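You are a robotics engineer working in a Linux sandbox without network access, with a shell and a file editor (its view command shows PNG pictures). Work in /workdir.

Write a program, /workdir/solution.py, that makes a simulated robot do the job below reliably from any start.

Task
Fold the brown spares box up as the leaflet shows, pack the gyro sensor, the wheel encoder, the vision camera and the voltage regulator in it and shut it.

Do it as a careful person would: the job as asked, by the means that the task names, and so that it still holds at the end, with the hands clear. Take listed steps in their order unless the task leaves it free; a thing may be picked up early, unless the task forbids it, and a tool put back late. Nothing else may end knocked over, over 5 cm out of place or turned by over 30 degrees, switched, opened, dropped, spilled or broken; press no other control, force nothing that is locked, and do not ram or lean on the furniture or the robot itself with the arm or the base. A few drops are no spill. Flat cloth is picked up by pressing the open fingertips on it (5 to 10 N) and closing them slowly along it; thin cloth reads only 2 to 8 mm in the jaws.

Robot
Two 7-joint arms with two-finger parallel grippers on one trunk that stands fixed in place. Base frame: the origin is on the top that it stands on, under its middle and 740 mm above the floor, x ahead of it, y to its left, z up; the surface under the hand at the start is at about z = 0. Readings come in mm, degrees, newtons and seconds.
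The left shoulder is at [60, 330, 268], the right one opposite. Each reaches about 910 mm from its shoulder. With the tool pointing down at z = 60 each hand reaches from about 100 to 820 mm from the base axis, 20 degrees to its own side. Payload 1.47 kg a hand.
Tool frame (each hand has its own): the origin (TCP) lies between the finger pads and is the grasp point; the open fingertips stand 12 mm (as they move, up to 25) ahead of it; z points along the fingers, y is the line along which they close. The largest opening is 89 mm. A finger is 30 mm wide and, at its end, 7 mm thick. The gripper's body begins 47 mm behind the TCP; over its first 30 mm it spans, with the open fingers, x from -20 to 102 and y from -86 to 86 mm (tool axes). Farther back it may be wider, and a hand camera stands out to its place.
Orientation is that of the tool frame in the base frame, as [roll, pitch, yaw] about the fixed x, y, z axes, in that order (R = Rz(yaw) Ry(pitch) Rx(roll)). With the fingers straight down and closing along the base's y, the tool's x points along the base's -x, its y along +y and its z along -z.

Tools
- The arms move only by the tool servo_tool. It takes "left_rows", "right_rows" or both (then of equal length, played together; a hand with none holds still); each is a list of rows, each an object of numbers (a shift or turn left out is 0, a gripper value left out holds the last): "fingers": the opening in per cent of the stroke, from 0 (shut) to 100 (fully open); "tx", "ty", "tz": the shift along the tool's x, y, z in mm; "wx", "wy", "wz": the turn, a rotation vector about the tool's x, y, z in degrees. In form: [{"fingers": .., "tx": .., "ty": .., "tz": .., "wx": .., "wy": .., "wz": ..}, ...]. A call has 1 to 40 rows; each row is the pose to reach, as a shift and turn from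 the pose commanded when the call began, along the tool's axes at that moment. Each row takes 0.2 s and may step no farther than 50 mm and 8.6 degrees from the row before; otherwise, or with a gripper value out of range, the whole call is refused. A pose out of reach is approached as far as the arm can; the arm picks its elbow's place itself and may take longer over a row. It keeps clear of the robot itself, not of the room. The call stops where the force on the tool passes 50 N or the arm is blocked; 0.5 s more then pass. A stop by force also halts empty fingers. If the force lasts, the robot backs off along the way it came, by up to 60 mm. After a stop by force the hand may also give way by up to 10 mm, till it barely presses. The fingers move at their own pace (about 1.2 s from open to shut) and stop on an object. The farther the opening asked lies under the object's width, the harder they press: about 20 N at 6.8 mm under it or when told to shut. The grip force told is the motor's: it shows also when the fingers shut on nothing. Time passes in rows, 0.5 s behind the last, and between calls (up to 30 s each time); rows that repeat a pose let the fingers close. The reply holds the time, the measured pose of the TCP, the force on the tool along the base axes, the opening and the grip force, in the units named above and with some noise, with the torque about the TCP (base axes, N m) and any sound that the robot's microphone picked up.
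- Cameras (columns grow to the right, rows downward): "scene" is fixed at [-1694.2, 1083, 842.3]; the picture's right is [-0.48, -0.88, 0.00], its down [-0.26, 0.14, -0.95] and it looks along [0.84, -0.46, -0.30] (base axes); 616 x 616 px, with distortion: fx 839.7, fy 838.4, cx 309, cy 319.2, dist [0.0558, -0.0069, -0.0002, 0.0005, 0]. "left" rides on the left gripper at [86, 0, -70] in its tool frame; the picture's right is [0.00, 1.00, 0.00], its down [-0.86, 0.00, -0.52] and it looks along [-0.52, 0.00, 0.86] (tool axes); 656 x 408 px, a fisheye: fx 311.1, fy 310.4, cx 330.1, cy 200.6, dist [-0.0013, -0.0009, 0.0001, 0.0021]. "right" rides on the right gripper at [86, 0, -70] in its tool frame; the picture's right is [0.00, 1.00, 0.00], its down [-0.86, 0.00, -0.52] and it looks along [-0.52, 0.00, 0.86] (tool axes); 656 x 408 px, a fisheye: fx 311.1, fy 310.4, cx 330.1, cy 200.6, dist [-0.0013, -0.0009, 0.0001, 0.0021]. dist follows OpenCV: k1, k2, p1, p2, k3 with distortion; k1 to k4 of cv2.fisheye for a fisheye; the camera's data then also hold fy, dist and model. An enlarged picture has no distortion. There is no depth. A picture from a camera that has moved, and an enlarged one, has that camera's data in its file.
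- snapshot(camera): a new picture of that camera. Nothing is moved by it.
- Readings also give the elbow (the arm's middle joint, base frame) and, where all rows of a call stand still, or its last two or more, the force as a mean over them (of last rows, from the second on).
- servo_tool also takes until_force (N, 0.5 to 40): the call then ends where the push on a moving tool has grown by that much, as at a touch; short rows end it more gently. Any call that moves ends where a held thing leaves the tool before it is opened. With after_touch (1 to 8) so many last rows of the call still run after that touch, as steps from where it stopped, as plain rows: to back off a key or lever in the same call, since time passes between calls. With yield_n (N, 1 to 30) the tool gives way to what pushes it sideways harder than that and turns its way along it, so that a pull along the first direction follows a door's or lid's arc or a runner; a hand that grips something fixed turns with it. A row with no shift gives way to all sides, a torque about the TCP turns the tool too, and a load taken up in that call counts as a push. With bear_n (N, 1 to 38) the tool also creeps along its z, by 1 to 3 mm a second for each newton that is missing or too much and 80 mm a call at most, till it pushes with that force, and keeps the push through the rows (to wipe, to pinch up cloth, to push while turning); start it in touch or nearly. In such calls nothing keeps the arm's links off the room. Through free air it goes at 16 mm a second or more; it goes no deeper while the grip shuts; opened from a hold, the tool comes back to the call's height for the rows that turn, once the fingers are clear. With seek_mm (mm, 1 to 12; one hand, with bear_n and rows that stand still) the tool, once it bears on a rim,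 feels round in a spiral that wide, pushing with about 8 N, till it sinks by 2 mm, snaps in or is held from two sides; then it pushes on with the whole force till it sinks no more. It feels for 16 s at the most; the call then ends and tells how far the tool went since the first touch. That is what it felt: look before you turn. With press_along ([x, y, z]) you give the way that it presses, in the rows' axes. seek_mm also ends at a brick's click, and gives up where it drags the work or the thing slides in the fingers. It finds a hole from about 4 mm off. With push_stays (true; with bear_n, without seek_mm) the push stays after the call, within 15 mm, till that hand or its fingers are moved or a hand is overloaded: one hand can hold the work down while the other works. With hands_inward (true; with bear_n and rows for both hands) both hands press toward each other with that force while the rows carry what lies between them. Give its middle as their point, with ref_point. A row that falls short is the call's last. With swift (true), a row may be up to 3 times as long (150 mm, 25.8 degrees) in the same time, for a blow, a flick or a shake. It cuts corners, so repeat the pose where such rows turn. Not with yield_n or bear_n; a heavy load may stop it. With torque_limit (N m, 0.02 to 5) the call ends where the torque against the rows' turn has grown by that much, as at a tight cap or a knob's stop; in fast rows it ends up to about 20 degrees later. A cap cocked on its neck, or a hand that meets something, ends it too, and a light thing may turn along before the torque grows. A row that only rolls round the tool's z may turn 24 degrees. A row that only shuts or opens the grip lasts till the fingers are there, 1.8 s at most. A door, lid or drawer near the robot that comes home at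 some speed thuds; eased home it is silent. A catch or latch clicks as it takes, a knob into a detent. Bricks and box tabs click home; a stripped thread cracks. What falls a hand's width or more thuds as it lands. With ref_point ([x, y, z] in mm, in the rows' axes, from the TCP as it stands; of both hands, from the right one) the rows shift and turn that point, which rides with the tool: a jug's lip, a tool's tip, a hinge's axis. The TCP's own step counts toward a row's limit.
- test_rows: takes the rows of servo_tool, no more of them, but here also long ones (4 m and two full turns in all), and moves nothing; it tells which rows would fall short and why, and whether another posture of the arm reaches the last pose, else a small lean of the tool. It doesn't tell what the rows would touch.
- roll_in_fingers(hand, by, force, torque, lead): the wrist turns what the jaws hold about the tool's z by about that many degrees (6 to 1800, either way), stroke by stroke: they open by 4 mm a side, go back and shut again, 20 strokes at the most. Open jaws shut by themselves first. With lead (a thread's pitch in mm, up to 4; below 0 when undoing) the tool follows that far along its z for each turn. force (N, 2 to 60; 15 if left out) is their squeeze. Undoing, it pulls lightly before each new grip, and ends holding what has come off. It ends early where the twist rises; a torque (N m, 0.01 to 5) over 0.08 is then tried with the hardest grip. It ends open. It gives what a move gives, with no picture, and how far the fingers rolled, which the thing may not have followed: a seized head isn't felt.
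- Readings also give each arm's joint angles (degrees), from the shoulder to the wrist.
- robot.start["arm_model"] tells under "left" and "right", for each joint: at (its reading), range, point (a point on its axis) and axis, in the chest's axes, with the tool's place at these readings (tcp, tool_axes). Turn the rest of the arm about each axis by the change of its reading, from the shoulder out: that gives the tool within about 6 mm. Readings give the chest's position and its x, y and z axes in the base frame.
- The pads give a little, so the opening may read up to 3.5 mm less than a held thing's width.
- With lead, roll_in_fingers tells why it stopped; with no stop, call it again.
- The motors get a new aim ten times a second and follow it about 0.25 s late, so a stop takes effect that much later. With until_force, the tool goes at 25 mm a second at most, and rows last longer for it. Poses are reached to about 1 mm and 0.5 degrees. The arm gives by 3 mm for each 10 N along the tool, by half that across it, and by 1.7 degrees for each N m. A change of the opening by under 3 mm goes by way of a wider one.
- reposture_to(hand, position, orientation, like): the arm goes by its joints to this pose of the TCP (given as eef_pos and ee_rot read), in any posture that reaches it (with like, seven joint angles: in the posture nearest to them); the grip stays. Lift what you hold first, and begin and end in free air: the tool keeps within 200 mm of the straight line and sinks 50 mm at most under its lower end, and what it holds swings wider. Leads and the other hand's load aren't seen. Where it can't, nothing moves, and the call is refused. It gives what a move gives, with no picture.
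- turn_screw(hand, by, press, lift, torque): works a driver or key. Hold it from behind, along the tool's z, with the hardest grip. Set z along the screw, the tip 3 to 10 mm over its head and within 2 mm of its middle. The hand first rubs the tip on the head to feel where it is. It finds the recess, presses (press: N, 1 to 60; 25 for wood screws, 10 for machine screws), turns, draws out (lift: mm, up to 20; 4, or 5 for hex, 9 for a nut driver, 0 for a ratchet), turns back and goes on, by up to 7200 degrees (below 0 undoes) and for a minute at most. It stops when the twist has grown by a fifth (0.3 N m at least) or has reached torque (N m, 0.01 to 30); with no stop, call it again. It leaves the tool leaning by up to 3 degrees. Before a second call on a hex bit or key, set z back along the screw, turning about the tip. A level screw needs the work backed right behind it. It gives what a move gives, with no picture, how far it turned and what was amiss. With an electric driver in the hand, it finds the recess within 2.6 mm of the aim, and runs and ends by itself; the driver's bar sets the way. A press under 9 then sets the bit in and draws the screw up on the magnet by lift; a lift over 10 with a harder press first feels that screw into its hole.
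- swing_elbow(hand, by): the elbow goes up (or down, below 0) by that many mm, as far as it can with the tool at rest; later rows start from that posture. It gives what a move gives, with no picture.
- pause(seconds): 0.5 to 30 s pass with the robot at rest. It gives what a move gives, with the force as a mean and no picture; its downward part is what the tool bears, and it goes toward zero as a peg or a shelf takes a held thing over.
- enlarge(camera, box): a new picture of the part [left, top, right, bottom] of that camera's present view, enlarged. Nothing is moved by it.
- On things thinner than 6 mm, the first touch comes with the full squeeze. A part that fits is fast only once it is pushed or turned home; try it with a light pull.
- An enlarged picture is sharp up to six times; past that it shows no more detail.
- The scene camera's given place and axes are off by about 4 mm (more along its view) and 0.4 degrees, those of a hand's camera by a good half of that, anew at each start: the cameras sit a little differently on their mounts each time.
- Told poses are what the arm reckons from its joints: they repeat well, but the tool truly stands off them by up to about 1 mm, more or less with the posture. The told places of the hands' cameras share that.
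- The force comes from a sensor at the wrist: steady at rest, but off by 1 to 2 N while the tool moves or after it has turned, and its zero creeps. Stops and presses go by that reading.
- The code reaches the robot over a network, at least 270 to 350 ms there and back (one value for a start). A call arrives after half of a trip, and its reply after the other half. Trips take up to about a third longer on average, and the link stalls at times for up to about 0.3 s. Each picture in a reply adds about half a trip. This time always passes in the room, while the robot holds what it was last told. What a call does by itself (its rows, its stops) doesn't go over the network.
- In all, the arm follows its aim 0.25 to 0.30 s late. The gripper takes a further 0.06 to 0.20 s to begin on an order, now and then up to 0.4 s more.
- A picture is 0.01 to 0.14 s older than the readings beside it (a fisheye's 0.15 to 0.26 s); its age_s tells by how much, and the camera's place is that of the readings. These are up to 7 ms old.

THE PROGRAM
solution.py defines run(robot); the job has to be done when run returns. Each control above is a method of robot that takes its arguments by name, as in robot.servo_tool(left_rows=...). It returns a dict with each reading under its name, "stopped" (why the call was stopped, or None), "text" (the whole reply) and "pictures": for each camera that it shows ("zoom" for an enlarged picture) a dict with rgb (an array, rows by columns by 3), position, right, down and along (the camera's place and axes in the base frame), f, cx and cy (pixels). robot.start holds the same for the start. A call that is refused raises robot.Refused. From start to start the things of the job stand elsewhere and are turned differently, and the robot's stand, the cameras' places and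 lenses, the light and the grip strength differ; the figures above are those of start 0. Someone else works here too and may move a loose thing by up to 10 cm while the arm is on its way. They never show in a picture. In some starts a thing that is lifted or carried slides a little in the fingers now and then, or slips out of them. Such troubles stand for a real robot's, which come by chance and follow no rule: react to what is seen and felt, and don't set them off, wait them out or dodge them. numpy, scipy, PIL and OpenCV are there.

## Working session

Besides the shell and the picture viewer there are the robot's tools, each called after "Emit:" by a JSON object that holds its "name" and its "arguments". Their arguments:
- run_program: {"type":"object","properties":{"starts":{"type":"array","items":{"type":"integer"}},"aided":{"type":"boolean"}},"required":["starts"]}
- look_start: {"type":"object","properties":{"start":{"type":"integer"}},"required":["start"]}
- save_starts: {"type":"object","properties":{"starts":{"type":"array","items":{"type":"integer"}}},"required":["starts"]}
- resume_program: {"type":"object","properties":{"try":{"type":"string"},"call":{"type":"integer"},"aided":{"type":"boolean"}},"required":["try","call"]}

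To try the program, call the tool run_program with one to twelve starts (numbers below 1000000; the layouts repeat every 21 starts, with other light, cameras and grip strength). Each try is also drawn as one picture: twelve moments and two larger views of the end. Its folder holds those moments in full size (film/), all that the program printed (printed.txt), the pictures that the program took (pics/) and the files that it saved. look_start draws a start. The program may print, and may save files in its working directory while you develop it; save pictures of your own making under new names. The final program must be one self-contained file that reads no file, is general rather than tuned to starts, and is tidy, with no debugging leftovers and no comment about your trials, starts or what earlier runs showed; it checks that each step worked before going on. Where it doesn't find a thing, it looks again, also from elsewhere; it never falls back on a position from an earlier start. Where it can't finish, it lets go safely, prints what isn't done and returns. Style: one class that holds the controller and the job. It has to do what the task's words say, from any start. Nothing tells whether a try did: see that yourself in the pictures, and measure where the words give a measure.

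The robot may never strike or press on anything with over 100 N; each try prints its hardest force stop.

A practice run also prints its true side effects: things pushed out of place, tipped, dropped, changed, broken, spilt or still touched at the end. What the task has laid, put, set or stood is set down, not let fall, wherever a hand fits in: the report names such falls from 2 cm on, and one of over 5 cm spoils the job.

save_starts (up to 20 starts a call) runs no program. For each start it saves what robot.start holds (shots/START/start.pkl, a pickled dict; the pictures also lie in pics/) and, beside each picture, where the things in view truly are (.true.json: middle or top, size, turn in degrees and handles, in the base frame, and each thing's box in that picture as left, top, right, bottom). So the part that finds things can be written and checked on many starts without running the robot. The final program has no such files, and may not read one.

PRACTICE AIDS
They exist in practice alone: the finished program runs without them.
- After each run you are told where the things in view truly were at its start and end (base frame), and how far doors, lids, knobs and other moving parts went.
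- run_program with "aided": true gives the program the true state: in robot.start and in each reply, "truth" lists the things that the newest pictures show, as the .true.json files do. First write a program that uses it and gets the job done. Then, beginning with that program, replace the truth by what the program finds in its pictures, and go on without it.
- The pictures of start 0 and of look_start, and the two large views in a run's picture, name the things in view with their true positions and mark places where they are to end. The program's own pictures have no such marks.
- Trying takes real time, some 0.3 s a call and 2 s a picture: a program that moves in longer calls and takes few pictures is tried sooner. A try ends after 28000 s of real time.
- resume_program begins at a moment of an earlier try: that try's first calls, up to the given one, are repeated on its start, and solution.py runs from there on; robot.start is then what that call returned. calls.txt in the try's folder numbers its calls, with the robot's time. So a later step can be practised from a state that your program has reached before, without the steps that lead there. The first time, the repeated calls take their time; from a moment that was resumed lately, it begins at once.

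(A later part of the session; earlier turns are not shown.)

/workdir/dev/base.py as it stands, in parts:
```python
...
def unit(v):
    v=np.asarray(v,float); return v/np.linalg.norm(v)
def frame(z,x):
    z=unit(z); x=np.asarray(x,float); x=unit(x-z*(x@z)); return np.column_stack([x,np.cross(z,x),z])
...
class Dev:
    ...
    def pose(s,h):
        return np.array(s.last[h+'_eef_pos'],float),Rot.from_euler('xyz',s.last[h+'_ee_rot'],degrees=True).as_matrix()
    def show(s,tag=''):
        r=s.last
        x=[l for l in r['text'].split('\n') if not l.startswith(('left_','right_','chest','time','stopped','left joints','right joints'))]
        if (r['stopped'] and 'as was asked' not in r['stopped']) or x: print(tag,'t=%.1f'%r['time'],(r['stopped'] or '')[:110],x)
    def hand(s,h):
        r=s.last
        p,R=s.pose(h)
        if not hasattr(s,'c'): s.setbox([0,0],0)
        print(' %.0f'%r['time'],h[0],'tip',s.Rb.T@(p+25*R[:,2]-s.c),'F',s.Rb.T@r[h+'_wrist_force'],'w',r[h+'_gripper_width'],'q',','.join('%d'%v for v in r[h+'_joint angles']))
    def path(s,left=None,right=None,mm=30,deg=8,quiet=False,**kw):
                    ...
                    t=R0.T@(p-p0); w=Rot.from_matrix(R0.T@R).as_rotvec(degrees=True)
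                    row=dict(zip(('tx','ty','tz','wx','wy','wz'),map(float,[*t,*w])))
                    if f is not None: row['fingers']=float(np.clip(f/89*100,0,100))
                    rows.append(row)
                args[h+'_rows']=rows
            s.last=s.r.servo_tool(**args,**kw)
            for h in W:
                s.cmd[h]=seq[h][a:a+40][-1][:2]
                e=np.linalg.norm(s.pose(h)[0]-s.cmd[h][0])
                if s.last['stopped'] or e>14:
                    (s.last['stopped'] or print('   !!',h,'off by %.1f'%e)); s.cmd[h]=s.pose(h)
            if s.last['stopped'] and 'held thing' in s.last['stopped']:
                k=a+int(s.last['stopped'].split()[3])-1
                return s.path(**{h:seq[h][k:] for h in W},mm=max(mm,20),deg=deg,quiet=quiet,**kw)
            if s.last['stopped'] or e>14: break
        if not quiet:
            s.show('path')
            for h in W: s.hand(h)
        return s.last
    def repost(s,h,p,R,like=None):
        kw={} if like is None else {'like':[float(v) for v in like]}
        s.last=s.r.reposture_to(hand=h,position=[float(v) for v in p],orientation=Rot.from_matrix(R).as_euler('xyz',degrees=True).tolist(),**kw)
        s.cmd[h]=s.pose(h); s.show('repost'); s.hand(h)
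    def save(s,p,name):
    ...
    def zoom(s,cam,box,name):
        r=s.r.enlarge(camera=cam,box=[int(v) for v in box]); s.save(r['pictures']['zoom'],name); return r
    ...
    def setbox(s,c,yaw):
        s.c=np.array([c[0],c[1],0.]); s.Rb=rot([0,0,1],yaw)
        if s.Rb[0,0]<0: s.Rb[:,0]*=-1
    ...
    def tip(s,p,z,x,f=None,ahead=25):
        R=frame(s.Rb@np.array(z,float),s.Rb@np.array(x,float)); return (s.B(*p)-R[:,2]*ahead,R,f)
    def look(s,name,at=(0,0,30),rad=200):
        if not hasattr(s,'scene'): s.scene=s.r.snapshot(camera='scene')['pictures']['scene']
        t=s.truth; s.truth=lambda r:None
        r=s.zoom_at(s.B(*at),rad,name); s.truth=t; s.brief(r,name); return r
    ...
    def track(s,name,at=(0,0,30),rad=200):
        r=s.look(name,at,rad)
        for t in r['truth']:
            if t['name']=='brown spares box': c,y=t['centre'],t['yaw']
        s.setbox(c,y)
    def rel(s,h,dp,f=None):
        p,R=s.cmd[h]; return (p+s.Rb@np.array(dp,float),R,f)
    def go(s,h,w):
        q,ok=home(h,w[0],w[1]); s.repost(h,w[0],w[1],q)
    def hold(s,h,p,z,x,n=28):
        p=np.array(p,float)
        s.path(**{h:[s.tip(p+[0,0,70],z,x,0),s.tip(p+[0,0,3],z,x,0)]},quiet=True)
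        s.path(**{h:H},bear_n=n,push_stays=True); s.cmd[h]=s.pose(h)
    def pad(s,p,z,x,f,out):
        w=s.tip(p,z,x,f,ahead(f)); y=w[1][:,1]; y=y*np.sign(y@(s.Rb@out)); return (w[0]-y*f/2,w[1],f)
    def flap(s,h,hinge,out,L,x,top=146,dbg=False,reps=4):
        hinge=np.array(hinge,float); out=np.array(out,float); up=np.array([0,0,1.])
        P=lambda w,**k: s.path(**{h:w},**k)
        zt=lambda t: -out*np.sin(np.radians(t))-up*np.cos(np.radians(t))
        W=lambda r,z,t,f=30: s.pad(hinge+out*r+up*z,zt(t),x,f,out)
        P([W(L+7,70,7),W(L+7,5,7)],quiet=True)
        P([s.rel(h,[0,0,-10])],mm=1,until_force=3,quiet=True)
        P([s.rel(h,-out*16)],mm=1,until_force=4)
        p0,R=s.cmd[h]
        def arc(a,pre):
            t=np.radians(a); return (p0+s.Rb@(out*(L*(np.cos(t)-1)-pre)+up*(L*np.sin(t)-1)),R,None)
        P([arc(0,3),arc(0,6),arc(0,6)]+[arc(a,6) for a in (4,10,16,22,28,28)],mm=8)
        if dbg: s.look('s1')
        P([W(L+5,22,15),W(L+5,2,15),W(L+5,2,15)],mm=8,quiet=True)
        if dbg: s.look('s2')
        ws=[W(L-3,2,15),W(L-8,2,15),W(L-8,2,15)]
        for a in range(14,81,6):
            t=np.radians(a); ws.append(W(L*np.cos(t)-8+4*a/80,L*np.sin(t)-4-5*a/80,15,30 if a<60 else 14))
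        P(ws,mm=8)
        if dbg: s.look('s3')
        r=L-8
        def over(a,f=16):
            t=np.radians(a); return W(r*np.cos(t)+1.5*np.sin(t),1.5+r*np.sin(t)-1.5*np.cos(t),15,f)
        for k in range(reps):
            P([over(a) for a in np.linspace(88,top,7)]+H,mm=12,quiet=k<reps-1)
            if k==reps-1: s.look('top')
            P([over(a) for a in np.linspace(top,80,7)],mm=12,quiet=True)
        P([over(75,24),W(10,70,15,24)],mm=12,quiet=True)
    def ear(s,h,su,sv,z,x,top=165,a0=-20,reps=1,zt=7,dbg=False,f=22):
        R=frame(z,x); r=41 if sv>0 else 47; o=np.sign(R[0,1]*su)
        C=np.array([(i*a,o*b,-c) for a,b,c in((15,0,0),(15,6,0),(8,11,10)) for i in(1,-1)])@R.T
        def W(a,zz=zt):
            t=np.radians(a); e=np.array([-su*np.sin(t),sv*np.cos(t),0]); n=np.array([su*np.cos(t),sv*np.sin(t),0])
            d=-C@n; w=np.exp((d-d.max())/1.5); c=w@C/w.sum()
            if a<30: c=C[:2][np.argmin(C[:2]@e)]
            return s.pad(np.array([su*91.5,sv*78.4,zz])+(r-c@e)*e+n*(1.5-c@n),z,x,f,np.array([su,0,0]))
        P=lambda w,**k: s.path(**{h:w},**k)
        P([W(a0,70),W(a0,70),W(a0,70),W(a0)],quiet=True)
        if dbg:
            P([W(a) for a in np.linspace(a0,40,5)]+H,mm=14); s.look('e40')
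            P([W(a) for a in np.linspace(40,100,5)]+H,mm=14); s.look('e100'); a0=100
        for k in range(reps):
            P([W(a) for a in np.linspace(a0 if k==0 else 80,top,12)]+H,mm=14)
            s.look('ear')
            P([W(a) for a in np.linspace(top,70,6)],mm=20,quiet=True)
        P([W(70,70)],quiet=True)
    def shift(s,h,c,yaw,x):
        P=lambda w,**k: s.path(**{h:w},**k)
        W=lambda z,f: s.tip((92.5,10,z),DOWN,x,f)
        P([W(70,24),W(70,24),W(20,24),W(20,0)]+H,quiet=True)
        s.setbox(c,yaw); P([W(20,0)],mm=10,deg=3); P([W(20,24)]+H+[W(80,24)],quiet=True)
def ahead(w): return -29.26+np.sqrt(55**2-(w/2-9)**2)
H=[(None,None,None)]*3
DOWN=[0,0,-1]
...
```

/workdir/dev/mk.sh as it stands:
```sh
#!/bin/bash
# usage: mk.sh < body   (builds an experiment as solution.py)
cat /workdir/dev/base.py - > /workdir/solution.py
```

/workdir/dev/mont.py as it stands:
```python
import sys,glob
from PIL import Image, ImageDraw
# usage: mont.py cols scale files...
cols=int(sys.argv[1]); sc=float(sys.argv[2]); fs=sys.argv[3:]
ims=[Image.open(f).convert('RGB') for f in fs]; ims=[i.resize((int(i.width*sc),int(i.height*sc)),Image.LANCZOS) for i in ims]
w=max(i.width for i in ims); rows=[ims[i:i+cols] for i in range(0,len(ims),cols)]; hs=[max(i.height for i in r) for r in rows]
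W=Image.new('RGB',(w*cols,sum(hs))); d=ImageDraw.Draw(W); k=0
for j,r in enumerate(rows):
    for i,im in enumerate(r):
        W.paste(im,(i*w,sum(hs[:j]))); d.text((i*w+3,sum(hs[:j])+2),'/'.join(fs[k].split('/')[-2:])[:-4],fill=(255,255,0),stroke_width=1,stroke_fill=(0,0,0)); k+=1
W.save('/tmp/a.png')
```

```bash
cd /workdir; python3 - <<'EOF'
s=open('dev/base.py').read()
a=s.index("    def ear(s,"); b=s.index("    def shift(s,")
s=s[:a]+'''    def ear(s,h,su,sv,x,top=160,a0=-50,zt=7):
        z=[-su*.02,0,-1]; R=frame(z,x); r=41 if sv>0 else 47; o=np.sign(R[0,1]*su)
        C=np.array([(i*a,o*b,-c) for a,b,c in((15,0,0),(15,6,0),(8,11,10)) for i in(1,-1)])@R.T
        def W(a,zz=zt):
            t=np.radians(a); e=np.array([-su*np.sin(t),sv*np.cos(t),0]); n=np.array([su*np.cos(t),sv*np.sin(t),0])
            d=-C@n; w=np.exp((d-d.max())/1.5); c=w@C/w.sum()
            if a<30: c=C[:2][np.argmin(C[:2]@e)]
            p=(r-c@e)*e+n*(1.5-c@n)
            if a<0: p=np.array([su*(1.5-60*np.sin(t)),sv*(r+8)*(1+a/200),0])
            return s.pad(np.array([su*91.5,sv*78.4,zz])+p,z,x,22-min(a,0)*.9,np.array([su,0,0]))
        P=lambda w,**k: s.path(**{h:w},**k)
        P([W(a0,70),W(a0,70),W(a0,70)],quiet=True)
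        P([W(a0)],until_force=6,mm=5,quiet=True)
        P([W(a) for a in np.linspace(a0,top,14)]+H,mm=14)
        s.look('ear')
        P([W(a) for a in np.linspace(top,70,6)]+[W(70,70)],mm=20,quiet=True)
'''+s[b:]
s=s.replace("    def pad(s,","""    def up(s,h,z=90):
        p,R=s.cmd[h]; s.path(**{h:[([p[0],p[1],z+25],R,None)]},quiet=True)
    def pad(s,""")
open('dev/base.py','w').write(s)
EOF
dev/mk.sh <<'EOF'
def run(robot):
    d=Dev(robot); d.setbox([165,-144],-167); xl=[0,1,0]; xr=[0,-1,0]
    d.go('right',(np.array([380,-260,330.]),frame(DOWN,[0,1,0])))
    d.go('left',(np.array([250,100,300.]),frame(DOWN,[0,-1,0])))
    d.path(left=[d.tip((20,-60,150),DOWN,xl,0)],quiet=True)
    d.hold('left',(-55,-15,3),[0.2,0,-1],xl)
    d.flap('right',(91.5,20,0),(1,0,0),46.5,xr,157,reps=3); d.track('a')
    d.up('left'); d.path(left=[d.tip((0,-200,150),DOWN,xl,0)],quiet=True)
    d.shift('right',(285,-115),180,xr); d.track('b')
    d.hold('right',(50,15,3),[-0.2,0,-1],xr)
    d.flap('left',(-91.5,5,0),(-1,0,0),46.5,xl,157,reps=3); d.track('c')
    d.ear('left',-1,-1,xl); d.track('d')
    d.ear('left',-1,1,xl); d.track('e')
EOF
```

```text
(no output)
```

Emit:
{"name": "run_program", "arguments": {"starts": [16], "aided": true}}

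```text
start 16: the program ran to its end; ended at 111 s after 56 calls; force stops 0; side effects: spares box is still touched; picture: runs/020_start16/film.png
truly, at the start (base frame, mm): brown spares box middle [165.0, -144.0, 2.0], turned -167.0 degrees; gyro sensor middle [47.0, 162.0, 17.0], turned -100.0 degrees; brown spares box inside top [165.0, -146.0, 3.0], turned -167.0 degrees; wheel encoder middle [119.0, 192.0, 17.0], turned -93.0 degrees; vision camera middle [191.0, 162.0, 18.0], turned -86.0 degrees; voltage regulator middle [263.0, 198.0, 17.0], turned -79.0 degrees; leaflet middle [527.0, -124.0, 133.0], turned -82.0 degrees; brown spares box left front ear middle [253.0, -13.0, 2.0], turned to -0.0 degrees (shut 90.0, open 0.0); brown spares box left side middle [277.0, -118.0, 2.0], turned to 0.0 degrees (shut 90.0, open 0.0); brown spares box left back ear middle [301.0, -220.0, 2.0], turned to 0.0 degrees (shut 90.0, open 0.0); brown spares box front wall middle [141.0, -41.0, 2.0], turned to -0.0 degrees (shut 90.0, open 0.0); brown spares box wall top middle [135.0, -15.0, 2.0], turned to -0.0 degrees (shut 90.0, open 0.0); brown spares box inner wall middle [129.0, 11.0, 2.0], turned to 0.0 degrees (shut 90.0, open 0.0); spares board middle [155.0, 180.0, 5.0], turned -90.0 degrees
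truly, at the end (base frame, mm): brown spares box middle [167.0, -145.0, 2.0], turned -167.0 degrees; gyro sensor middle [47.0, 162.0, 17.0], turned -100.0 degrees; brown spares box inside top [167.0, -147.0, 3.0], turned -167.0 degrees; wheel encoder middle [119.0, 192.0, 17.0], turned -93.0 degrees; vision camera middle [191.0, 162.0, 18.0], turned -86.0 degrees; voltage regulator middle [263.0, 198.0, 17.0], turned -79.0 degrees; brown spares box left side middle [279.0, -120.0, 2.0], turned to 0.1 degrees (shut 90.0, open 0.0); brown spares box right side middle [55.0, -171.0, 2.0], turned to 0.1 degrees (shut 90.0, open 0.0); brown spares box back wall middle [190.0, -248.0, 2.0], turned to 0.1 degrees (shut 90.0, open 0.0); brown spares box left back ear middle [302.0, -222.0, 2.0], turned to 0.1 degrees (shut 90.0, open 0.0); brown spares box right front ear middle [31.0, -66.0, 2.0], turned to 0.0 degrees (shut 90.0, open 0.0); brown spares box front wall middle [144.0, -43.0, 2.0], turned to 0.0 degrees (shut 90.0, open 0.0); brown spares box right back ear middle [78.0, -273.0, 2.0], turned to 0.1 degrees (shut 90.0, open 0.0); brown spares box left front ear middle [255.0, -15.0, 2.0], turned to 0.0 degrees (shut 90.0, open 0.0); brown spares box wall top middle [138.0, -16.0, 2.0], turned to -0.0 degrees (shut 90.0, open 0.0); brown spares box inner wall middle [132.0, 9.0, 2.0], turned to -0.0 degrees (shut 90.0, open 0.0)
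truly, parts that move: brown spares box left front ear turns from 90 (shut) to 0 (open) degrees: -0 at the start, -0 to -0 on the way, 0 at the end; brown spares box left side turns from 90 (shut) to 0 (open) degrees: 0 at the start, 0 to 0.5 on the way, 0.1 at the end; brown spares box left back ear turns from 90 (shut) to 0 (open) degrees: 0 at the start, 0 to 0.1 on the way, 0.1 at the end; brown spares box front wall turns from 90 (shut) to 0 (open) degrees: -0 at the start, -0 to -0 on the way, 0 at the end; brown spares box wall top turns from 90 (shut) to 0 (open) degrees: -0 at the start, -0 to -0 on the way, -0 at the end; brown spares box inner wall turns from 90 (shut) to 0 (open) degrees: 0 at the start, 0 to 0 on the way, -0 at the end; brown spares box left lid wing turns from 90 (shut) to 0 (open) degrees: 0 at the start, 0 to 0 on the way, 0 at the end; brown spares box lid turns from 90 (shut) to 0 (open) degrees: 0 at the start, -0.1 to 0 on the way, -0.1 at the end
 F [ 0.3  0.1 -0.1] w 88.8 q 49,-36,0,137,0,78,-40
 14 l tip [-54.2 -14.2   2.1] F [ -0.9 -10.9  26.4] w 0.0 q 65,24,22,123,-32,40,35
 23 r tip [122.6  19.5   2.7] F [1.5 0.2 0.3] w 30.8 q 24,-1,15,157,6,30,-69
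 26 r tip [110.8  19.7  22.4] F [-0.2 -0.1  0.1] w 30.4 q 25,-8,15,159,9,34,-70
 32 r tip [89.  19.7 38.6] F [0. 0. 0.] w 13.6 q 24,-8,14,155,12,47,-73
 46 r tip [48.4 20.2 20.2] F [-0.   0.2  0. ] w 15.5 q 27,-12,15,163,16,42,-73
  T top box [166.0, -147.0, 2.0] y-167.0 t0
  T a box [166.0, -147.0, 2.0] y-167.0 t0
 63 r tip [92.5  9.7 18.9] F [0.1 0.1 0. ] w 0.0 q 17,4,15,147,-1,28,-56
  T b box [166.0, -146.0, 2.0] y-167.0 t0
 71 r tip [49.5 14.5  1.8] F [-4.8  7.8 33.1] w 0.0 q 28,-9,18,165,16,34,-71
   !! left off by 64.2
 80 l tip [-99.1 -16.2  64. ] F [ 0.1 -0.1 -0.2] w 30.0 q 61,17,31,121,-21,46,29
 82 l tip [-87.5 -16.4  84.6] F [ 0.1 -0.2 -0.5] w 30.0 q 60,14,31,121,-18,49,26
   !! left off by 77.6
   !! left off by 38.3
path t=84.8  ['left hand out of reach, approached as far as the arm can: row 1 (row 1: the arm would meet the other arm; short by 7.0 mm and 1.0 degrees)']
 85 l tip [-96.3 -11.2  73.2] F [ 0.2 -0.1  0.2] w 30.0 q 62,17,30,120,-22,49,30
   !! left off by 71.0
   !! left off by 33.4
   !! left off by 68.1
   !! left off by 33.6
   !! left off by 68.1
path t=90.9  ['left hand out of reach, approached as far as the arm can: row 1 (row 1: the arm would meet the other arm; short by 11.0 mm and 2.0 degrees)']
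 91 l tip [-94.2 -10.5  71.2] F [ 0.2 -0.1  0.1] w 16.0 q 62,17,30,120,-22,49,30
  T top box [167.0, -146.0, 2.0] y-167.0 t0
   !! left off by 33.6
   !! left off by 15.7
  T c box [167.0, -146.0, 2.0] y-167.0 t0
   !! left off by 43.1
   !! left off by 100.8
path t=100.7  ["left hand out of reach, approached as far as the arm can: row 1 (row 1: the arm would meet the robot's body; short by 11.0 mm and 0.0 degrees)"]
 101 l tip [-105.6 -120.4   45.9] F [-0.   0.2  0. ] w 67.2 q 57,0,36,145,-3,34,19
  T ear box [167.0, -145.0, 2.0] y-167.0 t0
   !! left off by 74.5
  T d box [167.0, -145.0, 2.0] y-167.0 t0
   !! left off by 124.2
   !! left off by 134.4
   !! left off by 89.7
path t=108.2  ["left hand out of reach, approached as far as the arm can: row 1 (row 1: the arm would meet the robot's body; short by 13.0 mm and 0.0 degrees)"]
 108 l tip [-104.9   -8.8   54.5] F [ 0.  -0.1  0.1] w 66.8 q 62,18,28,122,-14,42,23
  T ear box [167.0, -145.0, 2.0] y-167.0 t0
   !! left off by 132.7
  T e box [167.0, -145.0, 2.0] y-167.0 t0
```

```bash
cd /workdir; head -10 runs/020_start16/calls.txt | tr '\n' ';'
dev/mk.sh <<'EOF'
def run(robot):
    d=Dev(robot); d.setbox([165,-144],-167); xl=[0,1,0]; xr=[0,-1,0]; h='right'
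    d.hand(h)
    d.path(right=[d.rel(h,[0,0,-10])],mm=1,until_force=3); print(d.last['stopped'])
    d.path(right=[d.rel(h,[-16,0,0])],mm=1,until_force=4); print(d.last['stopped']); d.hand('left')
    d.zoom('right',[230,130,430,330],'z0'); d.look('a',(138,20,5),60)
    for dp in ([-2,0,-1],[-2,0,0],[-2,0,0],[0,0,1.5],[0,0,1.5],[0,0,2],[0,0,3]):
        d.path(right=[d.rel(h,dp)]+H[:2])
    d.zoom('right',[230,130,430,330],'z1'); d.look('b',(138,20,5),60)
EOF
```

```text
1 2.3 s reposture_to;2 7.2 s reposture_to;3 9.8 s servo_tool;4 12.3 s servo_tool;5 13.8 s servo_tool;6 17.4 s servo_tool;7 19.7 s servo_tool;8 22.8 s servo_tool;9 25.5 s servo_tool;10 27.8 s servo_tool;
```

Emit:
{"name": "resume_program", "arguments": {"try": "020_start16", "call": 6, "aided": true}}

```text
start 16: the program ran to its end; ended at 37 s after 14 calls; force stops 0; side effects: spares box is still touched; spares box left side is still touched; picture: runs/021_start16/film.png
truly, at the start (base frame, mm): brown spares box middle [165.0, -144.0, 2.0], turned -167.0 degrees; gyro sensor middle [47.0, 162.0, 17.0], turned -100.0 degrees; brown spares box inside top [165.0, -146.0, 3.0], turned -167.0 degrees; wheel encoder middle [119.0, 192.0, 17.0], turned -93.0 degrees; vision camera middle [191.0, 162.0, 18.0], turned -86.0 degrees; voltage regulator middle [263.0, 198.0, 17.0], turned -79.0 degrees; leaflet middle [527.0, -124.0, 133.0], turned -82.0 degrees; brown spares box left front ear middle [253.0, -13.0, 2.0], turned to -0.0 degrees (shut 90.0, open 0.0); brown spares box left side middle [277.0, -118.0, 2.0], turned to 0.0 degrees (shut 90.0, open 0.0); brown spares box left back ear middle [301.0, -220.0, 2.0], turned to 0.0 degrees (shut 90.0, open 0.0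); brown spares box front wall middle [141.0, -41.0, 2.0], turned to -0.0 degrees (shut 90.0, open 0.0); brown spares box wall top middle [135.0, -15.0, 2.0], turned to -0.0 degrees (shut 90.0, open 0.0); brown spares box inner wall middle [129.0, 11.0, 2.0], turned to 0.0 degrees (shut 90.0, open 0.0); spares board middle [155.0, 180.0, 5.0], turned -90.0 degrees
truly, at the end (base frame, mm): brown spares box middle [165.0, -147.0, 2.0], turned -167.0 degrees; gyro sensor middle [47.0, 162.0, 17.0], turned -100.0 degrees; brown spares box inside top [166.0, -148.0, 3.0], turned -167.0 degrees; wheel encoder middle [119.0, 192.0, 17.0], turned -93.0 degrees; vision camera middle [191.0, 162.0, 18.0], turned -86.0 degrees; voltage regulator middle [263.0, 198.0, 17.0], turned -79.0 degrees; brown spares box left side middle [277.0, -121.0, 5.0], turned to 9.6 degrees (shut 90.0, open 0.0); brown spares box right side middle [53.0, -173.0, 2.0], turned to 0.1 degrees (shut 90.0, open 0.0); brown spares box left back ear middle [300.0, -223.0, 5.0], turned to 0.0 degrees (shut 90.0, open 0.0); brown spares box front wall middle [141.0, -44.0, 2.0], turned to 0.0 degrees (shut 90.0, open 0.0); brown spares box right front ear middle [29.0, -68.0, 2.0], turned to 0.0 degrees (shut 90.0, open 0.0); brown spares box left front ear middle [253.0, -16.0, 5.0], turned to -0.0 degrees (shut 90.0, open 0.0); brown spares box wall top middle [135.0, -18.0, 2.0], turned to -0.0 degrees (shut 90.0, open 0.0); brown spares box right back ear middle [77.0, -275.0, 2.0], turned to 0.1 degrees (shut 90.0, open 0.0); brown spares box back wall middle [189.0, -249.0, 2.0], turned to 0.1 degrees (shut 90.0, open 0.0); brown spares box inner wall middle [129.0, 8.0, 2.0], turned to -0.0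 degrees (shut 90.0, open 0.0)
truly, parts that move: brown spares box left front ear turns from 90 (shut) to 0 (open) degrees: -0 at the start, -0 to -0 on the way, -0 at the end; brown spares box left side turns from 90 (shut) to 0 (open) degrees: 0 at the start, 0 to 9.6 on the way, 9.6 at the end; brown spares box left back ear turns from 90 (shut) to 0 (open) degrees: 0 at the start, 0 to 0 on the way, 0 at the end; brown spares box front wall turns from 90 (shut) to 0 (open) degrees: -0 at the start, -0 to -0 on the way, 0 at the end; brown spares box wall top turns from 90 (shut) to 0 (open) degrees: -0 at the start, -0 to -0 on the way, -0 at the end; brown spares box inner wall turns from 90 (shut) to 0 (open) degrees: 0 at the start, 0 to 0 on the way, -0 at the end; brown spares box left lid wing turns from 90 (shut) to 0 (open) degrees: 0 at the start, 0 to 0 on the way, -0 at the end; brown spares box lid turns from 90 (shut) to 0 (open) degrees: 0 at the start, 0 to 0 on the way, -0 at the end
 17 r tip [130.4  19.7   6.6] F [-0.5 -0.2 -0.4] w 30.4 q 23,-1,14,156,6,31,-70
 20 r tip [130.9  19.6   2.4] F [-0.2  0.1 -0.1] w 30.4 q 23,0,14,156,5,30,-69
stopped in row 7 (right hand): the force on the tool changed by as much as was asked; the commanded pose now lies on the row's line, as far along as the tool got
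 23 r tip [122.5  19.2   3. ] F [1.7 0.4 0. ] w 30.8 q 24,-1,15,157,6,30,-69
stopped in row 12 (right hand): the force on the tool changed by as much as was asked; the commanded pose now lies on the row's line, as far along as the tool got
 23 l tip [-54.2 -13.2   2.4] F [ -0.7 -10.   27.8] w 0.0 q 65,24,22,123,-32,40,35
  T a box [166.0, -146.0, 2.0] y-167.0 t0 LS=1
 27 r tip [122.3  19.2   2.2] F [4.1 0.4 0.7] w 31.6 q 24,-1,15,158,6,29,-69
 28 r tip [122.   19.2   2.2] F [ 6.3  2.1 -0.3] w 32.1 q 24,-2,15,158,6,29,-69
 30 r tip [121.4  19.3   3. ] F [ 8.9  2.8 -0.4] w 32.3 q 24,-2,15,158,6,29,-69
 31 r tip [121.2  19.3   4.8] F [ 9.2  3.  -0.8] w 32.8 q 24,-3,15,158,7,29,-69
 33 r tip [121.1  19.7   5.5] F [ 8.2  1.8 -0.7] w 32.3 q 24,-3,15,158,7,29,-69
 34 r tip [120.8  19.5   7.8] F [ 7.9  1.9 -1.2] w 32.3 q 24,-3,15,158,7,30,-69
 36 r tip [120.3  19.6   9.9] F [ 8.1  3.4 -1.7] w 32.3 q 24,-4,15,158,7,31,-69
  T b box [165.0, -147.0, 2.0] y-167.0 t0 LS=10
```

```bash
cd /workdir
python3 - <<'EOF'
s=open('dev/base.py').read()
a=s.index("        P([W(L+7,70,7),W(L+7,5,7)],quiet=True)"); b=s.index("        if dbg: s.look('s1')")
s=s[:a]+'''        L=s.catch(h,hinge,out,L,x); hinge=hinge+out*(L-L0); L=L0
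'''+s[b:]
s=s.replace("up=np.array([0,0,1.])\n        P=lambda w,**k: s.path(**{h:w},**k)\n        zt=","up=np.array([0,0,1.]); L0=L\n        P=lambda w,**k: s.path(**{h:w},**k)\n        zt=")
s=s.replace("    def flap(s,",'''    def F(s,h): return s.Rb.T@s.last[h+'_wrist_force']
    def padat(s,h,out):
        p,R=s.pose(h); w=s.last[h+'_gripper_width']; y=R[:,1]*np.sign(R[:,1]@(s.Rb@out)); return s.Rb.T@(p+ahead(w)*R[:,2]+y*w/2-s.c)
    def catch(s,h,hinge,out,L,x,to=28,rad=None):
        hinge=np.array(hinge,float); out=np.array(out,float); up=np.array([0,0,1.]); rad=rad or L
        P=lambda w,**k: s.path(**{h:w},**k)
        W=lambda r,z: s.pad(hinge+out*r+up*z,-out*.105-up,x,40,out)
        P([W(L+6,70)],quiet=True)
        for k in range(3):
            P([W(L+6,8),W(L+6,2),W(L+6,-3),W(L+6,-3),W(L+2,-3),W(L-2,-3),W(L-5,-3),W(L-8,-3),W(L-8,-3)],quiet=True)
            e=s.padat(h,out)-hinge; F=s.F(h); E=e@out
            P([W(E-7,1),W(E-7,4),W(E-7.5,8),W(E-7.5,8)],quiet=True)
            print('  catch edge %.1f z %.1f'%(E-L,e[2]),F,s.F(h))
            if s.F(h)@out>4: break
        else: raise Exception('no catch')
        P([W(E-7+rad*(np.cos(t)-1),rad*np.sin(t)) for t in np.radians(list(np.arange(16,to+1,6))+[to])],mm=8)
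        return E+.5
    def flap(s,''')
s=s.replace("s.path(**{h:H},bear_n=n,push_stays=True); s.cmd[h]=s.pose(h)","""s.path(**{h:H},bear_n=10,push_stays=True,quiet=True); s.cmd[h]=s.pose(h)
        back=s.Rb.T@unit(np.r_[np.array([60,330 if h=='left' else -330])-s.cmd[h][0][:2],0])
        s.path(**{h:[s.rel(h,back*7)]+H},mm=2,bear_n=n,push_stays=True); s.cmd[h]=s.pose(h)""")
s=s.replace("(s.last['stopped'] or print('   !!',h,'off by %.1f'%e)); s.cmd[h]=s.pose(h)","""s.cmd[h]=s.pose(h)
                    if not s.last['stopped'] or 'limit' in s.last['stopped']: s.show('FAIL'); s.hand('left'); s.hand('right'); raise Exception('%s off by %.1f'%(h,e))""")
s=s.replace("s.show('repost'); s.hand(h)","s.show('repost')")
open('dev/base.py','w').write(s)
EOF
sed -n '/^def run/,$p' runs/020_start16/solution.py | dev/mk.sh
```

```text
(no output)
```

Emit:
{"name": "run_program", "arguments": {"starts": [16], "aided": true}}

```text
start 16: the program crashed; ended at 54 s after 23 calls; force stops 0; side effects: none; picture: runs/022_start16/film.png
truly, at the start (base frame, mm): brown spares box middle [165.0, -144.0, 2.0], turned -167.0 degrees; gyro sensor middle [47.0, 162.0, 17.0], turned -100.0 degrees; brown spares box inside top [165.0, -146.0, 3.0], turned -167.0 degrees; wheel encoder middle [119.0, 192.0, 17.0], turned -93.0 degrees; vision camera middle [191.0, 162.0, 18.0], turned -86.0 degrees; voltage regulator middle [263.0, 198.0, 17.0], turned -79.0 degrees; leaflet middle [527.0, -124.0, 133.0], turned -82.0 degrees; brown spares box left front ear middle [253.0, -13.0, 2.0], turned to -0.0 degrees (shut 90.0, open 0.0); brown spares box left side middle [277.0, -118.0, 2.0], turned to 0.0 degrees (shut 90.0, open 0.0); brown spares box left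 back ear middle [301.0, -220.0, 2.0], turned to 0.0 degrees (shut 90.0, open 0.0); brown spares box front wall middle [141.0, -41.0, 2.0], turned to -0.0 degrees (shut 90.0, open 0.0); brown spares box wall top middle [135.0, -15.0, 2.0], turned to -0.0 degrees (shut 90.0, open 0.0); brown spares box inner wall middle [129.0, 11.0, 2.0], turned to 0.0 degrees (shut 90.0, open 0.0); spares board middle [155.0, 180.0, 5.0], turned -90.0 degrees
truly, at the end (base frame, mm): brown spares box middle [166.0, -143.0, 2.0], turned -167.0 degrees; gyro sensor middle [47.0, 162.0, 17.0], turned -100.0 degrees; brown spares box inside top [166.0, -144.0, 3.0], turned -167.0 degrees; wheel encoder middle [119.0, 192.0, 17.0], turned -93.0 degrees; vision camera middle [191.0, 162.0, 18.0], turned -86.0 degrees; voltage regulator middle [263.0, 198.0, 17.0], turned -79.0 degrees; brown spares box left side middle [278.0, -117.0, 2.0], turned to 0.0 degrees (shut 90.0, open 0.0); brown spares box right side middle [54.0, -168.0, 2.0], turned to 0.1 degrees (shut 90.0, open 0.0); brown spares box left back ear middle [301.0, -219.0, 2.0], turned to 0.1 degrees (shut 90.0, open 0.0); brown spares box front wall middle [143.0, -40.0, 2.0], turned to 0.0 degrees (shut 90.0, open 0.0); brown spares box right front ear middle [30.0, -63.0, 2.0], turned to 0.0 degrees (shut 90.0, open 0.0); brown spares box wall top middle [137.0, -14.0, 2.0], turned to -0.0 degrees (shut 90.0, open 0.0); brown spares box back wall middle [189.0, -245.0, 2.0], turned to 0.0 degrees (shut 90.0, open 0.0); brown spares box left front ear middle [255.0, -13.0, 2.0], turned to 0.0 degrees (shut 90.0, open 0.0); brown spares box right back ear middle [77.0, -270.0, 2.0], turned to 0.1 degrees (shut 90.0,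 open 0.0); brown spares box inner wall middle [131.0, 12.0, 2.0], turned to -0.0 degrees (shut 90.0, open 0.0)
truly, parts that move: brown spares box left front ear turns from 90 (shut) to 0 (open) degrees: -0 at the start, -0 to -0 on the way, 0 at the end; brown spares box left side turns from 90 (shut) to 0 (open) degrees: 0 at the start, 0 to 11 on the way, 0 at the end; brown spares box left back ear turns from 90 (shut) to 0 (open) degrees: 0 at the start, 0 to 0.1 on the way, 0.1 at the end; brown spares box front wall turns from 90 (shut) to 0 (open) degrees: -0 at the start, -0 to -0 on the way, 0 at the end; brown spares box wall top turns from 90 (shut) to 0 (open) degrees: -0 at the start, -0 to -0 on the way, -0 at the end; brown spares box inner wall turns from 90 (shut) to 0 (open) degrees: 0 at the start, 0 to 0 on the way, -0 at the end; brown spares box left lid wing turns from 90 (shut) to 0 (open) degrees: 0 at the start, 0 to 0 on the way, -0 at the end; brown spares box lid turns from 90 (shut) to 0 (open) degrees: 0 at the start, -0.1 to 0 on the way, -0.1 at the end
 16 l tip [-54.  -14.4   2.1] F [-2.7 -1.2 27.5] w 0.0 q 65,23,22,124,-32,39,35
  catch edge -0.2 z 0.0 [8.3 2.  2.1] [ 7.8  1.6 -1.3]
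 26 r tip [106.1  19.6  23.4] F [-0.2 -0.   0.1] w 40.0 q 25,-9,15,160,9,34,-70
 32 r tip [89.5 19.6 38.7] F [-0.7  0.  -0.1] w 14.0 q 24,-8,14,155,11,47,-73
 46 r tip [49.6 19.3 20.7] F [-0.4  0.1 -0.2] w 16.0 q 27,-11,15,162,15,42,-72
  T top box [165.0, -145.0, 2.0] y-167.0 t0
  T a box [165.0, -145.0, 2.0] y-167.0 t0
 54 l tip [-49.9 -22.5  74.3] F [-0.3 -0.2 -0.2] w 0.0 q 61,13,27,124,-23,48,27
 54 r tip [90.9 18.5 73.1] F [-0.3  0.3 -0.2] w 23.9 q 25,-14,13,153,11,54,-73
Traceback (most recent call last):
  File "solution.py", line 214, in run
    d.up('left'); d.path(left=[d.tip((0,-200,150),DOWN,xl,0)],quiet=True)
    ~~~~^^^^^^^^
  File "solution.py", line 119, in up
    p,R=s.cmd[h]; s.path(**{h:[([p[0],p[1],z+25],R,None)]},quiet=True)
                  ~~~~~~^^^^^^^^^^^^^^^^^^^^^^^^^^^^^^^^^^^^^^^^^^^^^^
  File "solution.py", line 57, in path
    if not s.last['stopped'] or 'limit' in s.last['stopped']: s.show('FAIL'); s.hand('left'); s.hand('right'); raise Exception('%s off by %.1f'%(h,e))
                                                                                                               ^^^^^^^^^^^^^^^^^^^^^^^^^^^^^^^^^^^^^^^
Exception: left off by 17.9
```

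```bash
cd /workdir; python3 dev/mont.py 2 0.8 runs/021_start16/z0.png runs/021_start16/z1.png runs/021_start16/a.png runs/021_start16/b.png
```

```text
(no output)
```

View /tmp/a.png

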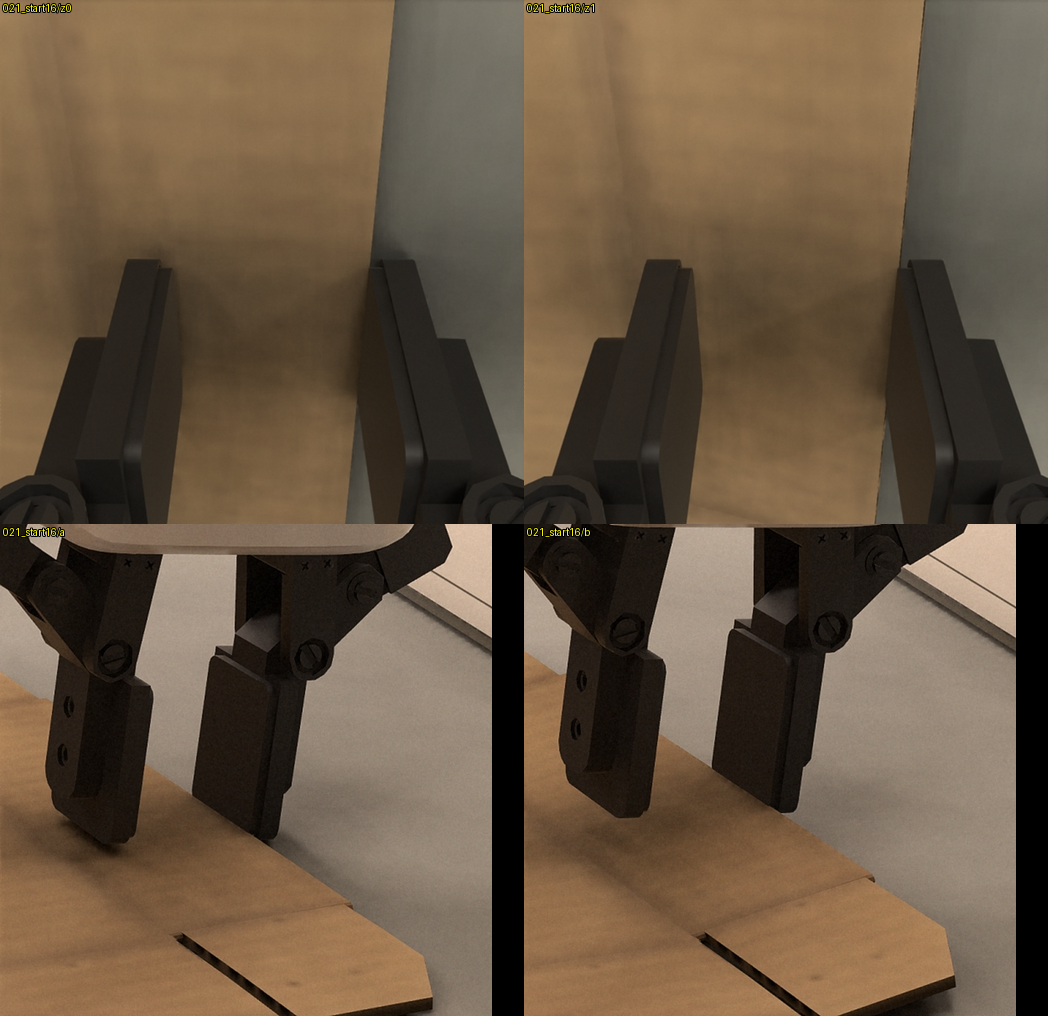

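```bash
cd /workdir; head -9 runs/022_start16/calls.txt | tr '\n' ';'
dev/mk.sh <<'EOF'
def run(robot):
    d=Dev(robot); d.setbox([165,-144],-167); xl=[0,1,0]; x=[0,-1,0]; h='right'; s=d
    hinge=np.array([91.5,20,0]); out=np.array([1.,0,0]); up=np.array([0,0,1.]); L=46.5
    P=lambda w,**k: s.path(**{h:w},quiet=True,**k)
    for lean,f in((6,40),(2.8,80),(12,30)):
        W=lambda r,z: s.pad(hinge+out*r+up*z,-out*np.tan(np.radians(lean))-up,x,f,out)
        P([W(L+6,30)]*4)
        for pre,z in((8,-3),(13,-3),(13,-6),(8,0),(13,0),(13,1)):
            P([W(L+6,15),W(L+6,3),W(L+6,z),W(L+6,z),W(L+2,z),W(L-2,z),W(L-5,z),W(L-pre,z),W(L-pre,z)])
            e=s.padat(h,out)-hinge; F=s.F(h)
            P([W(L-pre,1),W(L-pre,4),W(L-pre-.5,7),W(L-pre-1,10),W(L-pre-1,10)])
            print(lean,f,pre,z,'edge %.1f z %.1f'%(e[0]-L,e[2]),F,'|',(s.padat(h,out)-hinge)[::2],s.F(h),s.last['right_gripper_width'])
            P([W(L+6,12)])
        d.look('a')
EOF
```

```text
1 2.3 s reposture_to;2 7.2 s reposture_to;3 9.8 s servo_tool;4 12.3 s servo_tool;5 13.8 s servo_tool;6 16.2 s servo_tool;7 19.1 s servo_tool;8 22.3 s servo_tool;9 24.0 s servo_tool;
```

Emit:
{"name": "resume_program", "arguments": {"try": "022_start16", "call": 7, "aided": true}}

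```text
start 16: the program ran to its end; ended at 138 s after 62 calls; force stops 0; side effects: spares box is still touched; picture: runs/023_start16/film.png
truly, at the start (base frame, mm): brown spares box middle [165.0, -144.0, 2.0], turned -167.0 degrees; gyro sensor middle [47.0, 162.0, 17.0], turned -100.0 degrees; brown spares box inside top [165.0, -146.0, 3.0], turned -167.0 degrees; wheel encoder middle [119.0, 192.0, 17.0], turned -93.0 degrees; vision camera middle [191.0, 162.0, 18.0], turned -86.0 degrees; voltage regulator middle [263.0, 198.0, 17.0], turned -79.0 degrees; leaflet middle [527.0, -124.0, 133.0], turned -82.0 degrees; brown spares box left front ear middle [253.0, -13.0, 2.0], turned to -0.0 degrees (shut 90.0, open 0.0); brown spares box left side middle [277.0, -118.0, 2.0], turned to 0.0 degrees (shut 90.0, open 0.0); brown spares box left back ear middle [301.0, -220.0, 2.0], turned to 0.0 degrees (shut 90.0, open 0.0); brown spares box front wall middle [141.0, -41.0, 2.0], turned to -0.0 degrees (shut 90.0, open 0.0); brown spares box wall top middle [135.0, -15.0, 2.0], turned to -0.0 degrees (shut 90.0, open 0.0); brown spares box inner wall middle [129.0, 11.0, 2.0], turned to 0.0 degrees (shut 90.0, open 0.0); spares board middle [155.0, 180.0, 5.0], turned -90.0 degrees
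truly, at the end (base frame, mm): brown spares box middle [163.0, -145.0, 2.0], turned -167.0 degrees; gyro sensor middle [47.0, 162.0, 17.0], turned -100.0 degrees; brown spares box inside top [163.0, -147.0, 3.0], turned -167.0 degrees; wheel encoder middle [119.0, 192.0, 17.0], turned -93.0 degrees; vision camera middle [191.0, 162.0, 18.0], turned -86.0 degrees; voltage regulator middle [263.0, 198.0, 17.0], turned -79.0 degrees; brown spares box left side middle [275.0, -120.0, 6.0], turned to 12.0 degrees (shut 90.0, open 0.0); brown spares box right side middle [50.0, -171.0, 2.0], turned to 0.1 degrees (shut 90.0, open 0.0); brown spares box left back ear middle [298.0, -222.0, 6.0], turned to 0.0 degrees (shut 90.0, open 0.0); brown spares box front wall middle [139.0, -43.0, 2.0], turned to 0.0 degrees (shut 90.0, open 0.0); brown spares box right front ear middle [27.0, -66.0, 2.0], turned to 0.0 degrees (shut 90.0, open 0.0); brown spares box left front ear middle [251.0, -15.0, 6.0], turned to -0.0 degrees (shut 90.0, open 0.0); brown spares box wall top middle [133.0, -17.0, 2.0], turned to -0.0 degrees (shut 90.0, open 0.0); brown spares box right back ear middle [74.0, -273.0, 2.0], turned to 0.1 degrees (shut 90.0, open 0.0); brown spares box back wall middle [186.0, -248.0, 2.0], turned to 0.1 degrees (shut 90.0, open 0.0); brown spares box inner wall middle [127.0, 9.0, 2.0], turned to -0.0 degrees (shut 90.0, open 0.0)
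truly, parts that move: brown spares box left front ear turns from 90 (shut) to 0 (open) degrees: -0 at the start, -0 to -0 on the way, -0 at the end; brown spares box left side turns from 90 (shut) to 0 (open) degrees: 0 at the start, 0 to 28.5 on the way, 12 at the end; brown spares box left back ear turns from 90 (shut) to 0 (open) degrees: 0 at the start, 0 to 0.1 on the way, 0 at the end; brown spares box front wall turns from 90 (shut) to 0 (open) degrees: -0 at the start, -0 to -0 on the way, 0 at the end; brown spares box wall top turns from 90 (shut) to 0 (open) degrees: -0 at the start, -0 to -0 on the way, -0 at the end; brown spares box inner wall turns from 90 (shut) to 0 (open) degrees: 0 at the start, 0 to 0 on the way, -0 at the end; brown spares box left lid wing turns from 90 (shut) to 0 (open) degrees: 0 at the start, 0 to 0 on the way, -0 at the end; brown spares box lid turns from 90 (shut) to 0 (open) degrees: 0 at the start, 0 to 0 on the way, -0 at the end
6 40 8 -3 edge -0.6 z 0.0 [ 9.7  1.7 -0.1] | [44.1 12.1] [ 9.9  1.9 -1.9] 42.4
6 40 13 -3 edge -1.8 z 1.6 [15.4  4.   0.3] | [42.2 14.1] [13.2  4.1  0.2] 43.5
6 40 13 -6 edge -1.5 z -0.1 [11.8  0.7  3.7] | [42.1 13.4] [13.6  3.  -0.5] 42.4
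6 40 8 0 edge -2.2 z 2.8 [ 7.5  3.3 -0.6] | [42.6 12. ] [ 7.7  1.5 -2.1] 41.6
6 40 13 0 edge -2.9 z 4.7 [13.6  4.9  0. ] | [41.4 13.9] [11.8  4.  -0.7] 42.8
6 40 13 1 edge -3.3 z 5.2 [12.9  3.3  0. ] | [41.3 13.6] [11.5  3.8 -0.5] 42.8
  T a box [163.0, -145.0, 2.0] y-167.0 t0 LS=7
2.8 80 8 -3 edge -2.6 z -0.2 [7.  1.6 0.7] | [41.4 11.3] [ 7.2  2.  -2.5] 81.6
2.8 80 13 -3 edge -3.3 z 2.5 [13.4  2.3  0.2] | [39.6 13.8] [11.3  3.2 -0.3] 82.7
2.8 80 13 -6 edge -3.0 z -0.5 [10.8  0.   2.4] | [38.9 14.2] [11.2  3.2  0.2] 82.7
2.8 80 8 0 edge -4.1 z 2.8 [7.8 2.9 0.1] | [39.7 11.8] [ 6.3  2.8 -1.4] 81.6
2.8 80 13 0 edge -5.0 z 5.8 [13.6  3.7  1.3] | [38.3 13.9] [10.6  4.   0.6] 82.0
2.8 80 13 1 edge -5.2 z 6.3 [12.8  5.1  1. ] | [38.6 13.3] [9.9 3.6 0.2] 82.7
  T a box [163.0, -145.0, 2.0] y-167.0 t0 LS=11
12 30 8 -3 edge -4.0 z 0.2 [4.2 1.  4.8] | [39.9 10.5] [ 4.6 -0.9 -1.5] 31.2
12 30 13 -3 edge -4.5 z 0.8 [11.6  2.3  1.4] | [39.2 12.5] [ 9.1  1.4 -0.1] 32.1
12 30 13 -6 edge -3.9 z 0.4 [8.7 0.3 8.2] | [39.1 12.4] [ 8.8 -0.8 -0.4] 32.1
12 30 8 0 edge -5.3 z 0.7 [6.1 1.9 0. ] | [38.3 10.3] [ 4.8  0.9 -1.8] 31.2
12 30 13 0 edge -5.6 z 2.6 [10.5  3.7  0.9] | [37.9 11.6] [ 8.6  3.3 -0.6] 32.1
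12 30 13 1 edge -6.1 z 4.1 [9.7 3.7 0.4] | [37.5 11.7] [ 8.7  3.8 -0.2] 32.1
  T a box [163.0, -145.0, 2.0] y-167.0 t0 LS=12
```

```bash
cd /workdir
python3 - <<'EOF'
s=open('dev/base.py').read()
a=s.index("        for k in range(3):\n            P([W(L+6,8)"); b=s.index("    def flap(s,")
s=s[:a]+'''        for k in range(3):
            P([W(L+6,8),W(L+6,2),W(L+6,-5),W(L+6,-5),W(L+1,-5),W(L-3,-5),W(L-8,-6),W(L-13,-7),W(L-13,-7)],quiet=True)
            e=s.padat(h,out)-hinge; F=s.F(h); E=e@out
            P([W(E-12+rad*(np.cos(t)-1),rad*np.sin(t)) for t in np.radians(list(np.arange(0,to+1,6))+[to])],quiet=True)
            print('  catch edge %.1f z %.1f'%(E-L,e[2]),F,s.padat(h,out)[2].round(1),s.F(h))
            if s.F(h)@out>3: break
        else: raise Exception('no catch')
        return E+.5
'''+s[b:]
s=s.replace("x,to=28,rad=None","x,to=24,rad=None")
s=s.replace("""        p,R=s.cmd[h]; s.path(**{h:[([p[0],p[1],z+25],R,None)]},quiet=True)""","""        back=s.Rb.T@unit(np.r_[np.array([60,330 if h=='left' else -330])-s.cmd[h][0][:2],0]); s.tol=99
        s.path(**{h:[s.rel(h,-back*9+[0,0,20]),s.rel(h,-back*9+[0,0,40])]},quiet=True); s.tol=22; s.cmd[h]=s.pose(h)
        p,R=s.cmd[h]; s.path(**{h:[([p[0],p[1],z+25],R,None)]},quiet=True)""")
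s=s.replace("e>14","e>s.tol").replace("; s.n=0","; s.n=0; s.tol=22")
s=s.replace("                e=np.linalg.norm(s.pose(h)[0]-s.cmd[h][0])\n","""                e=np.linalg.norm(s.pose(h)[0]-s.cmd[h][0])
                if not kw and not s.last['stopped'] and s.tol<50: open('comp.jsonl','a').write(json.dumps([h,list(s.last[h+'_joint angles']),list(s.pose(h)[0]-s.cmd[h][0]),list(Rot.from_matrix(s.pose(h)[1]@s.cmd[h][1].T).as_rotvec()),list(s.last[h+'_wrist_force']),list(s.last[h+'_wrist_torque'])])+'\\n')
""")
open('dev/base.py','w').write(s)
EOF
sed -n '/^def run/,$p' runs/020_start16/solution.py | dev/mk.sh
```

```text
(no output)
```

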